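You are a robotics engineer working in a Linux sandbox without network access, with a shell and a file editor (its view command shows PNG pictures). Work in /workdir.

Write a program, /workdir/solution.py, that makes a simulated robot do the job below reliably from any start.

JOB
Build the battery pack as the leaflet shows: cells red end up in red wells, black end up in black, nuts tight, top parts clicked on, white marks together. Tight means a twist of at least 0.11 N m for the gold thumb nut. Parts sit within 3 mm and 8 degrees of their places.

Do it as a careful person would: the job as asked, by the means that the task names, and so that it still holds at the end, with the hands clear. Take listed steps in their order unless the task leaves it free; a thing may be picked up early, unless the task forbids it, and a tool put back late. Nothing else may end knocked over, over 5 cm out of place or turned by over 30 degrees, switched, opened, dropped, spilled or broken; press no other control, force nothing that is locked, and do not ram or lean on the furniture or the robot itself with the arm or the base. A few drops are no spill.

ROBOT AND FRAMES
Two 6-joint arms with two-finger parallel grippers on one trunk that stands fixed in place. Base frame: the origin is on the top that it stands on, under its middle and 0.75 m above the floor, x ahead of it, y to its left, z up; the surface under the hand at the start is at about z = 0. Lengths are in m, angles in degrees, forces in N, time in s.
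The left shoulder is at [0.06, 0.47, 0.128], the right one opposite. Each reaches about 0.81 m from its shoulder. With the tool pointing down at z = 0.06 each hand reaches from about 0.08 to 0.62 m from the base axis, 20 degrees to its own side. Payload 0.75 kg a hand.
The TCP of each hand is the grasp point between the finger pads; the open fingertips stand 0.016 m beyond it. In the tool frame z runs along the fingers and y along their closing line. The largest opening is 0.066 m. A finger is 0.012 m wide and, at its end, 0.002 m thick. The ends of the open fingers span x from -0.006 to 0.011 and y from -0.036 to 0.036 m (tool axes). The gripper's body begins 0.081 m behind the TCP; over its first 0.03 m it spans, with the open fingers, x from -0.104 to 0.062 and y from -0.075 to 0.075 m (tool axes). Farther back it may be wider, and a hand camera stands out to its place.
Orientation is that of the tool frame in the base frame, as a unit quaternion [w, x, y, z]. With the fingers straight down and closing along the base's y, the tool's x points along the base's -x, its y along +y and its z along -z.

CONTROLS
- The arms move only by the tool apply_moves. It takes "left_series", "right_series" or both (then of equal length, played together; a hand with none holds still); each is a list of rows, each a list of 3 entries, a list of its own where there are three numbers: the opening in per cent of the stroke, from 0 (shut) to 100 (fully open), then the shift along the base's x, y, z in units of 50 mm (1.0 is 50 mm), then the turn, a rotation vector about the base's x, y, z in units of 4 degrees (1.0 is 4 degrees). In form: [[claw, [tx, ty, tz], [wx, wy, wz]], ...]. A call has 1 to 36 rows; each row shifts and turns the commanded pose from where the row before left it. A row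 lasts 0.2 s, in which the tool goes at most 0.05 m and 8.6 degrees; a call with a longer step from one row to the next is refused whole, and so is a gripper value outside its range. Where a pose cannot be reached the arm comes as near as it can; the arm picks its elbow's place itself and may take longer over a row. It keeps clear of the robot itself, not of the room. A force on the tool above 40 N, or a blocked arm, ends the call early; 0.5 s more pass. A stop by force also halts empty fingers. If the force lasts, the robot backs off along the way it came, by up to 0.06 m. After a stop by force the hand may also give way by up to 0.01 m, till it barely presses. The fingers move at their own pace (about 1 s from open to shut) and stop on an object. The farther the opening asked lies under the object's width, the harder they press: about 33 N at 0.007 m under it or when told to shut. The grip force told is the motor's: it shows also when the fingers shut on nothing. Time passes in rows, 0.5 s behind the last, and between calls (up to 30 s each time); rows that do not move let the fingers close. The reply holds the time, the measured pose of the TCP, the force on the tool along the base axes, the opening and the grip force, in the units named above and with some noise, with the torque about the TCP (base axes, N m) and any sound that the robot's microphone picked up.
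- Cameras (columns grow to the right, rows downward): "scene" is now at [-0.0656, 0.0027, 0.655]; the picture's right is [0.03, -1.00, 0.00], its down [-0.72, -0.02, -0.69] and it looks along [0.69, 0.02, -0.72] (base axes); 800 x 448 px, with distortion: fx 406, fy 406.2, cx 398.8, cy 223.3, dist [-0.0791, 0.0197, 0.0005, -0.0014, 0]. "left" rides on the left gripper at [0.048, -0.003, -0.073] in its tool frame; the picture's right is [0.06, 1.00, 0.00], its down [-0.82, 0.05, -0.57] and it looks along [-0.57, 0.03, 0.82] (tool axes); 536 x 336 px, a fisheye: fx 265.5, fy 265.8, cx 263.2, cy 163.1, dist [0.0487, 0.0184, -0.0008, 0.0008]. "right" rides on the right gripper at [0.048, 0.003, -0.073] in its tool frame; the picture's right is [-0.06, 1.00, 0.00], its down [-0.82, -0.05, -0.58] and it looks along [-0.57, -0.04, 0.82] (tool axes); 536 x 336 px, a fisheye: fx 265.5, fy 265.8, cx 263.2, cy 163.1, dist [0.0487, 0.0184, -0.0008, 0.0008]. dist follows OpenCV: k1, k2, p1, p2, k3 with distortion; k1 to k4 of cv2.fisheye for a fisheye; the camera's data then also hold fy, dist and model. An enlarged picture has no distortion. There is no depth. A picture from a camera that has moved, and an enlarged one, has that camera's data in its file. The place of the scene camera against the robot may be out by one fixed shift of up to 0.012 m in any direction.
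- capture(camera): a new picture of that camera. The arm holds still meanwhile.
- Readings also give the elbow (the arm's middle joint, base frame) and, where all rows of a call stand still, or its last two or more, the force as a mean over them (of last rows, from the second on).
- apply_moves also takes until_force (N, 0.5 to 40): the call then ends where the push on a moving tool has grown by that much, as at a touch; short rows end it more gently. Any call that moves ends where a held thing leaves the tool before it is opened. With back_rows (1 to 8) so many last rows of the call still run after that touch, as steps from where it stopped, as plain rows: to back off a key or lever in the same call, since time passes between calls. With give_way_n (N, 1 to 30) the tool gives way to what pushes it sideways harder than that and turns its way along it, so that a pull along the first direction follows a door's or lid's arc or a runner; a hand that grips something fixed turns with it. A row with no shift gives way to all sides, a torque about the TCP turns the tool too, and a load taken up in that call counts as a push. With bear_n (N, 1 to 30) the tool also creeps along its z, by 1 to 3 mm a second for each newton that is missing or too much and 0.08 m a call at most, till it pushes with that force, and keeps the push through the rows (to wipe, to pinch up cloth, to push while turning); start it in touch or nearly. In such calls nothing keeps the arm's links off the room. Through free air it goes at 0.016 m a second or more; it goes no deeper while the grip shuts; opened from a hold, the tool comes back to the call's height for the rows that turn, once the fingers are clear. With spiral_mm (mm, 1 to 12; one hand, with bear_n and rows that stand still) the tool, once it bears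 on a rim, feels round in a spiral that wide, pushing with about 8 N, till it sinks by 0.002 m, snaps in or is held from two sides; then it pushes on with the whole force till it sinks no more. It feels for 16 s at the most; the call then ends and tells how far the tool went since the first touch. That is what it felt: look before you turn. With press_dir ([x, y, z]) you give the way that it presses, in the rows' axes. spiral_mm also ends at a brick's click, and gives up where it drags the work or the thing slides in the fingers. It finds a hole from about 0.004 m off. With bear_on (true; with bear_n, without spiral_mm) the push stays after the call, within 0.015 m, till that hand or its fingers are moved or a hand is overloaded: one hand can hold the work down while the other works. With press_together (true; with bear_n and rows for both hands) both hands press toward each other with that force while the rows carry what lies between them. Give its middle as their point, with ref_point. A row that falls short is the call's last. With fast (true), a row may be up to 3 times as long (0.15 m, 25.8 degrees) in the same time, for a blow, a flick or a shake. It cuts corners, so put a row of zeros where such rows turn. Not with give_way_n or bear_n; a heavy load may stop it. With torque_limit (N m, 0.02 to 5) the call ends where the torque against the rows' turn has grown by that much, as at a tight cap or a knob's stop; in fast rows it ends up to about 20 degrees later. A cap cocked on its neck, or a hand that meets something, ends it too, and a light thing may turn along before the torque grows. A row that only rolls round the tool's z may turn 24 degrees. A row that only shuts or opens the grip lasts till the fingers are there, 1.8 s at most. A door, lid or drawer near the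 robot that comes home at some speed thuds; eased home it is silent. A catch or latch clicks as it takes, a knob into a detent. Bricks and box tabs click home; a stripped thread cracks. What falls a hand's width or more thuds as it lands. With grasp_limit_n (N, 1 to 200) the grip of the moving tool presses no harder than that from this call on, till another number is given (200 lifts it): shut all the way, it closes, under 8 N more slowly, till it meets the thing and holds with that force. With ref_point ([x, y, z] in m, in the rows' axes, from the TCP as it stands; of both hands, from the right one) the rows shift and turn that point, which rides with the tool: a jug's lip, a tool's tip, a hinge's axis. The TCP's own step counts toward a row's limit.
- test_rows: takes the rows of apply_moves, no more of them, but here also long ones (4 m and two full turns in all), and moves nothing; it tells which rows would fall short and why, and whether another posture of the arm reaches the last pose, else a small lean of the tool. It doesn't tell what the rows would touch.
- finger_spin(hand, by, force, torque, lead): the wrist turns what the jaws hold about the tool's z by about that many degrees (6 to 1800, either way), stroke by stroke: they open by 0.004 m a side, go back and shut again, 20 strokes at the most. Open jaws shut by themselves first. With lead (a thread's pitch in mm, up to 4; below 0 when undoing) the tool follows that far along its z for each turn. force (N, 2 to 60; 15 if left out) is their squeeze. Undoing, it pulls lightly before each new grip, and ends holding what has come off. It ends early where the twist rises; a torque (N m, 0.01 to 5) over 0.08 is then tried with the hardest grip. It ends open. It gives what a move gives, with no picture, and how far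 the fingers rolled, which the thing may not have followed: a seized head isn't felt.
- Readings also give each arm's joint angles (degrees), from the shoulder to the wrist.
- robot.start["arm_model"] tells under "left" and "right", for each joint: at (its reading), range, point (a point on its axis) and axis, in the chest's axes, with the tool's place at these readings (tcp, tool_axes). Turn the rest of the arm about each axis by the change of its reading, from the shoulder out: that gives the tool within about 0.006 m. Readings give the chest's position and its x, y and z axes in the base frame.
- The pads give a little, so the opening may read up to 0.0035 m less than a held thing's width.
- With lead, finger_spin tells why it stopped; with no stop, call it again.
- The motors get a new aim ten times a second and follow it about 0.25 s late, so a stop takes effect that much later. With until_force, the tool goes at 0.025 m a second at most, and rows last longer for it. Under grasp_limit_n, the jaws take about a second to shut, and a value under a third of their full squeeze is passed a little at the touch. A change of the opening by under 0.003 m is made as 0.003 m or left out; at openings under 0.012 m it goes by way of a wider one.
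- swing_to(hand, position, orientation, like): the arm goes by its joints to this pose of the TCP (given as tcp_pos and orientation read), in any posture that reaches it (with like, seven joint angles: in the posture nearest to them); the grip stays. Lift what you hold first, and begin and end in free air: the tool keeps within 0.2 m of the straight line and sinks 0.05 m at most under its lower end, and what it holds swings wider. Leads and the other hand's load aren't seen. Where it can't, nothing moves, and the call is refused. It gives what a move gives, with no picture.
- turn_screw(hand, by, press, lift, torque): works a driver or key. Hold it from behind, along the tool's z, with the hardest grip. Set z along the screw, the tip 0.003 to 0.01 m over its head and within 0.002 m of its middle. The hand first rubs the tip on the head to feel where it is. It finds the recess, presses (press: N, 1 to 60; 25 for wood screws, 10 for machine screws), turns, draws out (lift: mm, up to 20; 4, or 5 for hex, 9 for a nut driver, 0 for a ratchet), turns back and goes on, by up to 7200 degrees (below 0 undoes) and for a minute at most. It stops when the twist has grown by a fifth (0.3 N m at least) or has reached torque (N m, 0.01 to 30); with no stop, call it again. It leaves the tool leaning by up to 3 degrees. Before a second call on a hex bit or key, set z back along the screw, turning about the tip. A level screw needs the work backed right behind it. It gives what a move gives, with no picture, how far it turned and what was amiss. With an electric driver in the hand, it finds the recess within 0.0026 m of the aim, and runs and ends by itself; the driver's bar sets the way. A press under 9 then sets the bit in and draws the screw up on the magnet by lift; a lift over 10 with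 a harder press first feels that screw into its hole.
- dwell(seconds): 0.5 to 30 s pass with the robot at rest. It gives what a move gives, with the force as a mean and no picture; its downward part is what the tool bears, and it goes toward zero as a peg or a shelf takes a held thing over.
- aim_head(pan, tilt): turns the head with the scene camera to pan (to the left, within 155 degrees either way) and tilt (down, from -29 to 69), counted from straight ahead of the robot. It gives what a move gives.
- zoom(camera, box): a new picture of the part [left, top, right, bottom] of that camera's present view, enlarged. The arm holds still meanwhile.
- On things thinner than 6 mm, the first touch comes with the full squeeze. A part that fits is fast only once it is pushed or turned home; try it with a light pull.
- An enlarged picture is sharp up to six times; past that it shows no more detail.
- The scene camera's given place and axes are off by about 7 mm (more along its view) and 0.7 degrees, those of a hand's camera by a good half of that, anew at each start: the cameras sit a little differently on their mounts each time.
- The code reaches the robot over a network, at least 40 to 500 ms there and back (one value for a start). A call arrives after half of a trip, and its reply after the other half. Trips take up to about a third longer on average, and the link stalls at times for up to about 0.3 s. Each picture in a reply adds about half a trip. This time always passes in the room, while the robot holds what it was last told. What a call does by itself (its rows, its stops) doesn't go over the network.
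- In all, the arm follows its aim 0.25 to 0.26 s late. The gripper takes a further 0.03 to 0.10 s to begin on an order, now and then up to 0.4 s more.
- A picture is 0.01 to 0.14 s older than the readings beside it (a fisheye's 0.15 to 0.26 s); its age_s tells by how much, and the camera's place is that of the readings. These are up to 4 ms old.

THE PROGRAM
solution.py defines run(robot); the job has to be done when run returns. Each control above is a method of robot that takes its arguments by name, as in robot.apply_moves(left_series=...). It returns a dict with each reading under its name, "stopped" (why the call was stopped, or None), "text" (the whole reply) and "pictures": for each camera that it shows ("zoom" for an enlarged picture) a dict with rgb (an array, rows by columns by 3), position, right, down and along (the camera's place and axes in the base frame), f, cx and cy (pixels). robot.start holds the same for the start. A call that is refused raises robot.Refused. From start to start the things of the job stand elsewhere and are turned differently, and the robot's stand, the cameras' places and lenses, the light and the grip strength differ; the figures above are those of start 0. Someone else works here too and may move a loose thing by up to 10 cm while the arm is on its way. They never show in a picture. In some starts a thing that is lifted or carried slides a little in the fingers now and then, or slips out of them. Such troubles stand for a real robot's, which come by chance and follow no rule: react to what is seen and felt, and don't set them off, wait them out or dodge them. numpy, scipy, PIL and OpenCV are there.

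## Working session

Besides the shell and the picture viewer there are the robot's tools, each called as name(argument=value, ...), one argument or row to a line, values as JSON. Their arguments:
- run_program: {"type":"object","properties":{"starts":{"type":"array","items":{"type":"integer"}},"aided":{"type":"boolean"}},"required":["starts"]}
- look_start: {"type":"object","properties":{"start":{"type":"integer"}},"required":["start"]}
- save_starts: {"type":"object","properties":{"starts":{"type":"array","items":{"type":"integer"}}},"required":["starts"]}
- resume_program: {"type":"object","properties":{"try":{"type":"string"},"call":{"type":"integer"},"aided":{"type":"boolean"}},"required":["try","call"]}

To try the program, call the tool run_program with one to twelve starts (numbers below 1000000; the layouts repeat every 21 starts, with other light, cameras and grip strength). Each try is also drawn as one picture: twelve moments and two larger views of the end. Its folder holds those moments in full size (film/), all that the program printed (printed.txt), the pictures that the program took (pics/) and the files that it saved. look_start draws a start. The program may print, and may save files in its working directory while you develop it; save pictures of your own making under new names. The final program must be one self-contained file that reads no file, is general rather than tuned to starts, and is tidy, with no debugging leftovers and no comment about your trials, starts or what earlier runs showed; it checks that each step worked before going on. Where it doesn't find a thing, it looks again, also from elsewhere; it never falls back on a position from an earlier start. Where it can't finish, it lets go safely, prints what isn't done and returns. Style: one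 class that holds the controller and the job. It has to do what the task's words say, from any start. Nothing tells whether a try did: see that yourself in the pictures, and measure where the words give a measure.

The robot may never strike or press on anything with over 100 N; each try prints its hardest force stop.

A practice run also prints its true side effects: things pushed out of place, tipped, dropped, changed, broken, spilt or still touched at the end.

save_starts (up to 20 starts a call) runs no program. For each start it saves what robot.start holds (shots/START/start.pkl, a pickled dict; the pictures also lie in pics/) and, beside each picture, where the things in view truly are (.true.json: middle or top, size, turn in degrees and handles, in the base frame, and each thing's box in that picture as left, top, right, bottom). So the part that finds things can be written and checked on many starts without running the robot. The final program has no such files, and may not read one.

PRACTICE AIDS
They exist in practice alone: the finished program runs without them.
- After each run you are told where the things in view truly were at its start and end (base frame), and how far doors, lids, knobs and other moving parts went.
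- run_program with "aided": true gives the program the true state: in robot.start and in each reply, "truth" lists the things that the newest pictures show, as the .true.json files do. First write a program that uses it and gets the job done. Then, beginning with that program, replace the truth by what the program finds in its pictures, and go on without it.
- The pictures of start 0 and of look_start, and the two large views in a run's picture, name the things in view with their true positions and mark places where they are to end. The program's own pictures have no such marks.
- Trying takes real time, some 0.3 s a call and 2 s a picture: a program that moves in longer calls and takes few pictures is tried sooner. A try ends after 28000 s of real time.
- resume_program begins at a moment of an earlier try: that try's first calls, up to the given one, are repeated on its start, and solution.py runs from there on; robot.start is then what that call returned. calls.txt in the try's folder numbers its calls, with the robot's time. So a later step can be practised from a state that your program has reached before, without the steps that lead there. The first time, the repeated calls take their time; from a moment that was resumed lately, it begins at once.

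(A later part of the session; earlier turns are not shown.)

```bash
cd /workdir && ls && wc -l src/*.py && cat mk.sh && cat /tmp/o1 | tail -50
```

```text
dev
mk.sh
mont.py
pics
runs
shots
snap_0.txt
snap_1.txt
snap_10.txt
snap_11.txt
snap_12.txt
snap_2.txt
snap_3.txt
snap_4.txt
snap_5.txt
snap_6.txt
snap_7.txt
snap_8.txt
snap_9.txt
snap_a.txt
snap_b.txt
solution.py
src
start0
tr.py
v
  297 src/10_geometry.py
  171 src/20_arm.py
  123 src/25_parts.py
  276 src/30_vision.py
   93 src/35_search.py
  420 src/40_class.py
  399 src/45_handling.py
  121 src/50_job.py
 1900 total
#!/bin/bash
# mk.sh [extra dev files...]
cd /workdir; python3 - "$@" <<'P'
import sys,glob
t=''
for f in sorted(glob.glob('src/*.py')):
    s=open(f).read()
    t+=('\n\n' if t and s.startswith('# ---') else '')+s
for f in sys.argv[1:]: t+=open(f).read()
compile(t,'solution.py','exec'); open('solution.py','w').write(t); print(t.count('\n'),'lines')
P
1 549 -7 cell [27 r65/18 r63/18 l73/18 l25/18] 50s | link [23 l37/32 l35/32 l45/32 l45/32] 2s | cover [30 l19/56 l15/56 l40/56 l40/56] 7s | arc l120 | arc r98
7 536 -25 cell [22 r39/18 r56/18 l61/18 l75/18] 53s | arc l120 | arc r98 | modul [32 l45/32 l44/32 l45/25 l45/25] 3s
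0 457 69 arc l165 | arc r142
6 484 0 arc l158 | arc r120
8 477 70 arc l158 | arc r120
10 432 -13 arc l165 | arc r142
```

```bash
cd /workdir && cat src/10_geometry.py src/20_arm.py
```

```text
"""Builds the six-cell battery pack with two arms, guided by models of the parts fitted to the pictures.

Lengths are in mm and angles in degrees; a pose is a 4 x 4 matrix.
"""
import itertools
from types import SimpleNamespace as Record

import cv2
import numpy as np
from scipy.linalg import block_diag
from scipy.spatial import ConvexHull
from scipy.spatial.transform import Rotation

norm, inverse = np.linalg.norm, np.linalg.inv
X, Y, Z = np.eye(3)


# ---------------------------------------------------------------- geometry

def unit(v):
    return v / (norm(v, axis=-1, keepdims=True) + 1e-12)


def turn(vector):
    """The rotation matrix of a rotation vector in degrees."""
    return cv2.Rodrigues(np.radians(np.asarray(vector, float)))[0]


def turn_vector(R):
    return Rotation.from_matrix(R).as_rotvec(degrees=True)


def pose(p=(0, 0, 0), R=None):
    T = np.eye(4)
    T[:3, 3] = p
    if R is not None:
        T[:3, :3] = R
    return T


def place(T, points):
    """Points carried by a pose, or by each pose of a stack."""
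    shift = T[..., None, :3, 3] if T.ndim > 2 else T[:3, 3]
    return np.asarray(points, float) @ np.swapaxes(T[..., :3, :3], -1, -2) + shift


def hinge(axis, degrees, at=(0, 0, 0)):
    """The poses at a point that are turned by one or many angles about axis 0, 1 or 2."""
    a = np.radians(degrees)
    T = np.tile(pose(at), np.shape(a) + (1, 1))
    i, j = (axis + 1) % 3, (axis + 2) % 3
    T[..., i, i] = T[..., j, j] = np.cos(a)
    T[..., j, i], T[..., i, j] = np.sin(a), -np.sin(a)
    return T


def shifted(T, by):
    return pose(by) @ T


def about(point, vector):
    """The motion that turns about a point."""
    R = turn(vector)
    return pose(point - R @ point, R)


def angle(a, b):
    return np.degrees(np.arccos(np.clip(unit(a) @ unit(b), -1, 1)))


def wrap(degrees, period=360):
    return (degrees + period / 2) % period - period / 2


def heading(v):
    return np.degrees(np.arctan2(v[1], v[0]))


def turn_onto(a, b):
    """The rotation vector that takes direction a to direction b."""
    return unit(np.cross(a, b)) * angle(a, b)


def twist_between(A, B):
    """The shift and the rotation vector that take pose A to pose B."""
    return np.r_[B[:3, 3] - A[:3, 3], turn_vector(B[:3, :3] @ A[:3, :3].T)]


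def twisted(T, twist):
    return pose(T[:3, 3] + twist[:3], turn(twist[3:]) @ T[:3, :3])


def between(A, B, share):
    return twisted(A, share * twist_between(A, B))


def apart(A, B):
    """The distance and the angle between two poses."""
    return norm(twist_between(A, B).reshape(2, 3), axis=1)


def tool(azimuth, lean):
    """A tool orientation whose fingers close level and lean from straight down toward an azimuth."""
    return turn(azimuth * Z) @ turn(-lean * Y) @ np.diag([-1.0, 1, -1])


def around(centre, half):
    """The corners of a box about a point."""
    return np.array(centre) + np.array(list(itertools.product((-1, 1), repeat=3))) * half


def ramp(value, low, high):
    return np.clip((value - low) / (high - low), 0, 1)


# ---------------------------------------------------------------- solids

RED, ORANGE, GOLD, YELLOW, GREEN, TEAL, BLUE, WHITE, BLACK, GREY, STEEL, MAT, ANY = range(13)
BRIGHTNESS = np.array([1, 1, 1, 1, 1, 1, 1, 2.2, 0.25, 1, 1, 1, 1])


def box(colour, x, y, z, half_x, half_y):
    """A box about x, y that spans the pair of heights z."""
    return 'box', (x - half_x, y - half_y, z[0], x + half_x, y + half_y, z[1], colour)


def tube(colour, x, y, z, radius, bore=0):
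    """An upright cylinder or tube about x, y that spans the pair of heights z."""
    return 'tube', (x, y, z[0], z[1], radius, bore, colour)


def hull(colour, corners):
    return 'hull', (np.array(corners, float), colour)


def frame(colour, x, y, z, half_x, half_y, wall):
    """The four walls of a rectangular socket."""
    return ([box(colour, x + s * (half_x - wall / 2), y, z, wall / 2, half_y) for s in (-1, 1)]
            + [box(colour, x, y + s * (half_y - wall / 2), z, half_x, wall / 2) for s in (-1, 1)])


def solid(*pieces):
    """A shape made of boxes, tubes and convex hulls, with points and tangents along its edges."""
    shape = Record(boxes=np.array([p for k, p in pieces if k == 'box'], float).reshape(-1, 7),
                   tubes=np.array([p for k, p in pieces if k == 'tube'], float).reshape(-1, 7), hulls=[])
    lines, points, tangents = [], [], []
    for b in shape.boxes:
        corners = np.array(list(itertools.product(*zip(b[:3], b[3:6]))))
        lines += [corners[[i, i | bit]] for i in range(8) for bit in (1, 2, 4) if not i & bit]
    for corners, colour in (p for k, p in pieces if k == 'hull'):
        faces = ConvexHull(corners)
        shape.hulls.append((np.unique(faces.equations.round(6), axis=0), colour))
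        lines += [corners[list(pair)] for pair in
                  sorted({pair for face in faces.simplices for pair in itertools.combinations(sorted(face), 2)})]
    for a, b in lines:
        n = int(np.clip(norm(b - a) / 2.37, 2, 40))
        points.append(a + np.outer((np.arange(n) + 0.7) / (n + 0.4), b - a))
        tangents.append(np.tile(unit(b - a), (n, 1)))
    a = np.linspace(0, 2 * np.pi, 32, endpoint=False)
    for x, y, low, high, radius, bore, _ in shape.tubes:
        for r, z in itertools.product((radius, bore) if bore else (radius,), (low, high)):
            points.append(np.c_[x + r * np.cos(a), y + r * np.sin(a), z + 0 * a])
            tangents.append(np.c_[-np.sin(a), np.cos(a), 0 * a])
    shape.points, shape.tangents = np.vstack(points), np.vstack(tangents)
    shape.low, shape.high = shape.points.min(0), shape.points.max(0)
    shape.middle, shape.radius = (shape.low + shape.high) / 2, norm(shape.high - shape.low) / 2
    return shape


def thinned(points, spacing):
    return points[np.unique(points // spacing, axis=0, return_index=True)[1]]


def skin(shape, spacing):
    """Points spread over the surface of a shape made of boxes."""
    points = []
    for b in shape.boxes:
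        lines = [np.linspace(low, high, int((high - low) / spacing) + 2) for low, high in zip(b[:3], b[3:6])]
        grid = np.stack(np.meshgrid(*lines), -1).reshape(-1, 3)
        points.append(grid[((grid == b[:3]) | (grid == b[3:6])).any(1)])
    return np.vstack(points)


def body(shape, T, **more):
    return Record(shape=shape, T=T, **more)


def middle(thing):
    return place(thing.T, thing.shape.middle)


def gaps(points, bodies, within=40):
    """How far each point lies from the nearest of the bodies, up to a limit."""
    flat = points.reshape(-1, 3)
    nearest = np.full(len(flat), float(within))
    low, high = flat.min(0), flat.max(0)
    for thing in bodies:
        if norm(middle(thing) - np.clip(middle(thing), low, high)) < thing.shape.radius + within:
            local = place(inverse(thing.T), flat)
            near = np.flatnonzero(((local > thing.shape.low - within) & (local < thing.shape.high + within)).all(1))
            nearest[near] = np.minimum(nearest[near], distance_to(thing.shape, local[near]))
    return nearest.reshape(points.shape[:-1])


def outline(shape, eye):
    """The shape's edge points and tangents, with the flanks of its cylinders as seen from the eye."""
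    points, tangents = [shape.points], [shape.tangents]
    share = np.linspace(0.08, 0.92, 12)
    for x, y, low, high, radius, _, _ in shape.tubes:
        distance = np.hypot(eye[0] - x, eye[1] - y)
        if distance > radius and high - low > 2:
            for side in (-1, 1):
                a = np.arctan2(eye[1] - y, eye[0] - x) + side * np.arccos(radius / distance)
                foot = [x + 1.002 * radius * np.cos(a), y + 1.002 * radius * np.sin(a), low]
                points.append(foot + np.outer(share * (high - low), Z))
                tangents.append(np.tile(Z, (len(share), 1)))
    return np.vstack(points), np.vstack(tangents)


def distance_to(shape, points):
    """How far points in the shape's frame lie outside it."""
    nearest = np.full(len(points), np.inf)
    for b in shape.boxes:
        beyond = np.maximum(b[:3] - points, points - b[3:6])
        nearest = np.minimum(nearest, norm(np.maximum(beyond, 0), axis=1) + np.minimum(beyond.max(1), 0))
    for x, y, low, high, radius, bore, _ in shape.tubes:
        out = np.hypot(points[:, 0] - x, points[:, 1] - y)
        side = np.maximum(out - radius, bore - out) if bore else out - radius
        end = np.maximum(low - points[:, 2], points[:, 2] - high)
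        outside = np.hypot(np.maximum(side, 0), np.maximum(end, 0))
        nearest = np.minimum(nearest, outside + np.minimum(np.maximum(side, end), 0))
    for planes, _ in shape.hulls:
        nearest = np.minimum(nearest, (points @ planes[:, :3].T + planes[:, 3]).max(1))
    return nearest


def cast_shape(shape, eye, rays):
    """Depth, colour and normal where rays from the eye first meet the shape, all in its own frame."""
    rays = np.where(np.abs(rays) < 1e-9, 1e-9, rays)
    depth, colour, normal = np.full(len(rays), np.inf), np.full(len(rays), ANY), np.zeros(rays.shape)
    rows = np.arange(len(rays))

    def take(t, colours, normals_of):
        k = t.argmin(1)
        hit = t[rows, k] < depth
        depth[hit], colour[hit] = t[rows, k][hit], colours[k[hit]]
        normal[hit] = normals_of(rows[hit], k[hit])

    if len(shape.boxes):
        a, b = ((shape.boxes[:, i:i + 3] - eye) / rays[:, None] for i in (0, 3))
        enter, leave = np.minimum(a, b), np.maximum(a, b).min(2)
        first = enter.max(2)
        take(np.where((first < leave) & (first > 0), first, np.inf), shape.boxes[:, 6],
             lambda i, k: -np.sign(rays[i]) * np.eye(3)[enter[i, k].argmax(1)])
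    if len(shape.tubes):
        t = shape.tubes
        off = eye[:2] - t[:, :2]
        flat = (rays[:, :2] ** 2).sum(1)[:, None]
        nearest = -(rays[:, :2] @ off.T) / flat
        miss = (off ** 2).sum(1) - nearest ** 2 * flat
        outer, inner = (np.sqrt(np.maximum(t[:, i] ** 2 - miss, 0) / flat) for i in (4, 5))
        a, b = ((t[:, i] - eye[2]) / rays[:, 2:] for i in (2, 3))
        cap = np.minimum(a, b)
        first, leave = np.maximum(cap, nearest - outer), np.minimum(np.maximum(a, b), nearest + outer)
        in_bore = np.abs(first - nearest) < inner
        first = np.where(in_bore, nearest + inner, first)

        def tube_normals(i, k):
            wall = unit(off[k] + first[i, k, None] * rays[i, :2]) * np.where(in_bore[i, k], -1, 1)[:, None]
            return np.where((first[i, k] == cap[i, k])[:, None], -np.sign(rays[i]) * Z, np.c_[wall, 0 * i])

        take(np.where((first < leave) & (first > 0), first, np.inf), t[:, 6], tube_normals)
    for planes, paint in shape.hulls:
        slope = rays @ planes[:, :3].T
        cross = -(planes[:, :3] @ eye + planes[:, 3]) / np.where(slope == 0, 1e-12, slope)
        enter = np.where(slope < 0, cross, -np.inf)
        first, leave = enter.max(1), np.where(slope < 0, np.inf, cross).min(1)
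        take(np.where((first < leave) & (first > 0), first, np.inf)[:, None], np.array([paint]),
             lambda i, k: planes[enter[i].argmax(1), :3])
    return depth, colour, normal


def cast(bodies, eye, rays):
    """Depth, colour, normal and index of the body that each unit ray from the eye meets first."""
    depth, colour = np.full(len(rays), np.inf), np.full(len(rays), ANY)
    normal, which = np.zeros(rays.shape), np.full(len(rays), -1)
    for index, thing in enumerate(bodies):
        to_middle = middle(thing) - eye
        near = np.flatnonzero(to_middle @ to_middle - (rays @ to_middle) ** 2 < thing.shape.radius ** 2)
        if len(near):
            d, c, n = cast_shape(thing.shape, place(inverse(thing.T), eye), rays[near] @ thing.T[:3, :3])
            front = d < depth[near]
            i = near[front]
            depth[i], colour[i], normal[i], which[i] = d[front], c[front], n[front] @ thing.T[:3, :3].T, index
    return depth, colour, normal, which


# ---------------------------------------------------------------- the arms

UPPER_ARM, FOREARM, HAND = np.array([59.55, 0, 300]), 300, 200
JOINT_LOW = np.array([-170, -100, 17, -150, 8, -168])
JOINT_HIGH = np.array([170, 66, 165, 150, 120, 168])
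JOINT_AXES = (2, 1, 1, 2, 1, 2)
FRICTION = np.array([0.12, 0.55, 0.25, 0.08, 0.1, 0.1])
STIFFNESS = np.radians([43, 265, 227, 78, 37, 10.4]) * 1000
LINK_WEIGHTS = np.array([[0, 0, 0], [1, 0.3, 0.4], [0, 0.7, 0], [0, 0, 0.4], [0, 0, 0.2], [0, 0, 0]])
PASSING_ERROR = np.repeat([0.8, 0.2], 3)
ERROR_SPREAD = np.r_[0.8, 0.8, 0.8, 2.5, 2.5, 2.5,    # joint offsets
                     10, 10, 2,                       # place of the shoulder
                     [0.4] * 6,                       # sag that the motors do not sense
                     1, 1,                            # lengths of the upper arm and the forearm
                     [0.7] * 3, [0.4] * 3,            # place of the fingers on the wrist
                     PASSING_ERROR]                   # what holds only near the present pose
FULL_OPENING = 66
TIP = np.array([3.0, 0, 16])
BLOCKED = 1000.0


def joint_frames(shoulder, q):
    """The frames of the six joints and of the tool, for one or many sets of joint angles."""
    frames = [hinge(2, q[..., 0], shoulder)]
    for k, (axis, at) in enumerate([(1, 0 * Z), (1, UPPER_ARM), (2, FOREARM * Z), (1, 0 * Z), (2, 0 * Z)], 1):
        frames.append(frames[-1] @ hinge(axis, q[..., k], at))
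    return frames + [frames[-1] @ pose(HAND * Z)]


def tool_pose(shoulder, q):
    return joint_frames(shoulder, q)[-1]


def joint_angles(shoulder, T):
    """The joint angles for one or many tool poses; a pose too far off gives an elbow angle out of range."""
    wrist = T[..., :3, 3] - HAND * T[..., :3, 2] - shoulder
    upper, kink = norm(UPPER_ARM), np.arctan2(UPPER_ARM[0], UPPER_ARM[2])
    bend = np.arccos(np.clip(((wrist ** 2).sum(-1) - upper ** 2 - FOREARM ** 2) / (2 * upper * FOREARM), -1, 1))
    waist = np.arctan2(wrist[..., 1], wrist[..., 0])
    lift = (np.arctan2(norm(wrist[..., :2], axis=-1), wrist[..., 2]) - kink
            - np.arctan2(FOREARM * np.sin(bend), upper + FOREARM * np.cos(bend)))
    forearm = hinge(2, np.degrees(waist)) @ hinge(1, np.degrees(lift + bend + kink))
    M = np.swapaxes(forearm, -1, -2) @ T
    return np.degrees(np.stack([waist, lift, bend + kink, np.arctan2(M[..., 1, 2], M[..., 0, 2]),
                                np.arccos(np.clip(M[..., 2, 2], -1, 1)), np.arctan2(M[..., 2, 1], -M[..., 2, 0])], -1))


def joint_room(q):
    return np.minimum(q - JOINT_LOW, JOINT_HIGH - q).min(-1)


def jacobian(shoulder, q, point=None):
    """The shift of a point (the TCP if none is given) and the turn of the tool for one degree of each joint."""
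    *frames, T = joint_frames(shoulder, q)
    axes = np.array([F[:3, axis] for F, axis in zip(frames, JOINT_AXES)])
    levers = (T[:3, 3] if point is None else point) - np.array([F[:3, 3] for F in frames])
    return np.vstack([np.radians(np.cross(axes, levers)).T, axes.T])


def sag(q):
    """How far each joint hangs behind its command under the weight of the arm."""
    frames = joint_frames(0 * Z, q)
    axes = np.array([F[:3, axis] for F, axis in zip(frames, JOINT_AXES)])
    links = np.array([frames[1][:3, :3] @ unit(UPPER_ARM), frames[2][:3, 2], frames[6][:3, 2]])
    return (LINK_WEIGHTS * (axes @ np.cross(links, Z).T)).sum(1)


def error_map(arm, read):
    """How the true pose of a hand moves with each of the arm's unknown errors (see ERROR_SPREAD)."""
    q = read + arm.errors[:6]
    frames, J = joint_frames(arm.shoulder, q), jacobian(arm.shoulder, q)
    stretch = np.vstack([np.c_[frames[1][:3, 2], frames[2][:3, 2]], np.zeros((3, 2))])
    R = frames[-1][:3, :3]
    return np.hstack([J, np.eye(6)[:, :3], J * sag(q), stretch, block_diag(R, R), np.eye(6)])


def true_pose(arm, read):
    """Where a hand truly is at these joint readings, by what is known of the arm's errors."""
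    return twisted(tool_pose(arm.shoulder, read + arm.errors[:6]), error_map(arm, read)[:, 6:] @ arm.errors[6:])


def reading_for(arm, T):
    """The joint readings at which a hand truly is at a pose."""
    wanted = joint_angles(arm.base, T)
    read = wanted - arm.errors[:6]
    for _ in range(2):
        read = read + wrap(wanted - joint_angles(arm.base, true_pose(arm, read)))
    return read


def finger(side, sections):
    return hull(BLACK, [(x, side * y, z) for z, xs, ys in sections for x in xs for y in ys])


FINGER_SECTIONS = [(16, (-2, 8), (0, 1.6)), (-30, (-19.2, 16.9), (4.8, 22.3)), (-80, (-28, 28), (8, 32))]
FINGERTIPS = [solid(finger(side, FINGER_SECTIONS[:2])) for side in (1, -1)]
FINGER_ROOTS = [solid(finger(side, FINGER_SECTIONS[1:])) for side in (1, -1)]
PALM = solid(box(BLACK, 4, 0, (-110, -81), 30, 75), box(BLACK, 50, 0, (-95, -66), 14, 14),
             box(BLACK, -5, 0, (-150, -110), 32, 27), box(BLACK, -72, 0, (-156, -100), 34, 24))
PALM_CORNERS = PALM.points[ConvexHull(PALM.points).vertices]
LINKS = [(1, solid(box(BLACK, 0, 0, (60, 300), 20, 20), box(BLACK, 30, 0, (275, 325), 52, 46))),
         (2, solid(hull(BLACK, np.vstack([around([0, 0, 13], [13, 54, 26]), around([0, 0, 76], [13, 22, 1])])),
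                   box(BLACK, 0, 0, (76, 200), 13, 22))),
         (3, solid(box(BLACK, 0, 0, (-100, 15), 24, 32), box(BLACK, 0, 0, (-100, -55), 24, 42))),
         (4, solid(box(BLACK, 0, 0, (-15, 60), 24, 38)))]

for piece, least, ample in ([(tip, 0.4, 3) for tip in FINGERTIPS] + [(root, 1.5, 10) for root in FINGER_ROOTS]
                            + [(PALM, 4, 20)] + [(link, 6, 35) for _, link in LINKS]):
    piece.least, piece.ample, piece.probes = least, ample, thinned(piece.points, ample / 2 + 1)


def arm_bodies(base, T, opening):
    """The two fingertips, the roots of the fingers, the palm and the links of an arm whose hand is at T."""
    frames = joint_frames(base, joint_angles(base, T))
    jaws = [T @ pose(side * opening / 2 * Y) for side in (1, -1, 1, -1)]
    return ([body(shape, jaw) for shape, jaw in zip(FINGERTIPS + FINGER_ROOTS, jaws)] + [body(PALM, T)]
            + [body(shape, frames[k]) for k, shape in LINKS])


def crowding(movers, obstacles, berth=0):
    """A cost that grows as moving bodies come near the obstacles, and is BLOCKED where they come too near.

    Each body wants the room that is ample for it, or the berth if that is wider.
    """
    cost = 0
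    for mover in movers:
        shape, room = mover.shape, max(mover.shape.ample, berth)
        distances = norm(obstacles.middles - middle(mover), axis=1) - obstacles.radii
        near = [thing for thing, distance in zip(obstacles.bodies, distances) if distance < shape.radius + room]
        gap = min(gaps(place(mover.T, shape.probes), near, room).min(), gaps(obstacles.points, [mover], room).min())
        if gap < shape.least:
            return BLOCKED
        cost += 4 * ((room - gap) / (room - shape.least)) ** 2
    return cost


def obstacle_set(bodies):
    return Record(bodies=bodies, middles=np.array([middle(thing) for thing in bodies]),
                  radii=np.array([thing.shape.radius for thing in bodies]),
                  points=thinned(np.vstack([place(thing.T, thing.shape.points) for thing in bodies]), 4))


def posture_cost(arm, T, bend=34):
    """How ill each of many hand poses suits an arm; BLOCKED where it is below the bench or leaves no bend in the elbow."""
    q = joint_angles(arm.base, T) - arm.errors[:6]
    room = np.minimum(joint_room(q), 0.8 * (q[..., 2] - bend))
    lowest = place(T, PALM_CORNERS)[..., 2].min(-1)
    cost = (3 * ramp(room, 25, 3) ** 2 + 0.4 * (1 + T[..., 2, 2]) / 0.3 + 0.3 * (q[..., 5] / 150) ** 2
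            + 0.3 * (q[..., 3] / 90) ** 2 + 4 * ramp(lowest, 30, 9) ** 2)
    return np.where((room > 3) & (lowest > 9) & (np.abs(q[..., 0]) < 100), cost, BLOCKED)


def cheapest_chain(steps):
    """The cost and the stops of the cheapest way to take one leg of each step.

    A leg is a pair of sites with the same grasps, and it starts at the pose at which the leg before it ended.
    """
    value, trail, stops = np.zeros(1), [], []
    for legs in steps:
        taken = [value[:, None] + first.least for first, _ in legs]
        given = [before.min(0) + last.least + 6 for before, (_, last) in zip(taken, legs)]
        value = np.min([after.min(1) for after in given], axis=0)
        trail.append((legs, taken, given))
    spot = value.argmin()
    for legs, taken, given in reversed(trail):
        k = np.argmin([after[spot].min() for after in given])
        hold = given[k][spot].argmin()
        origin = taken[k][:, hold].argmin()
        stops[:0] = [(site, (at, site.cost[at, :, hold].argmin(), hold)) for site, at in zip(legs[k], (origin, spot))]
        spot = origin
    return value.min(), stops
```

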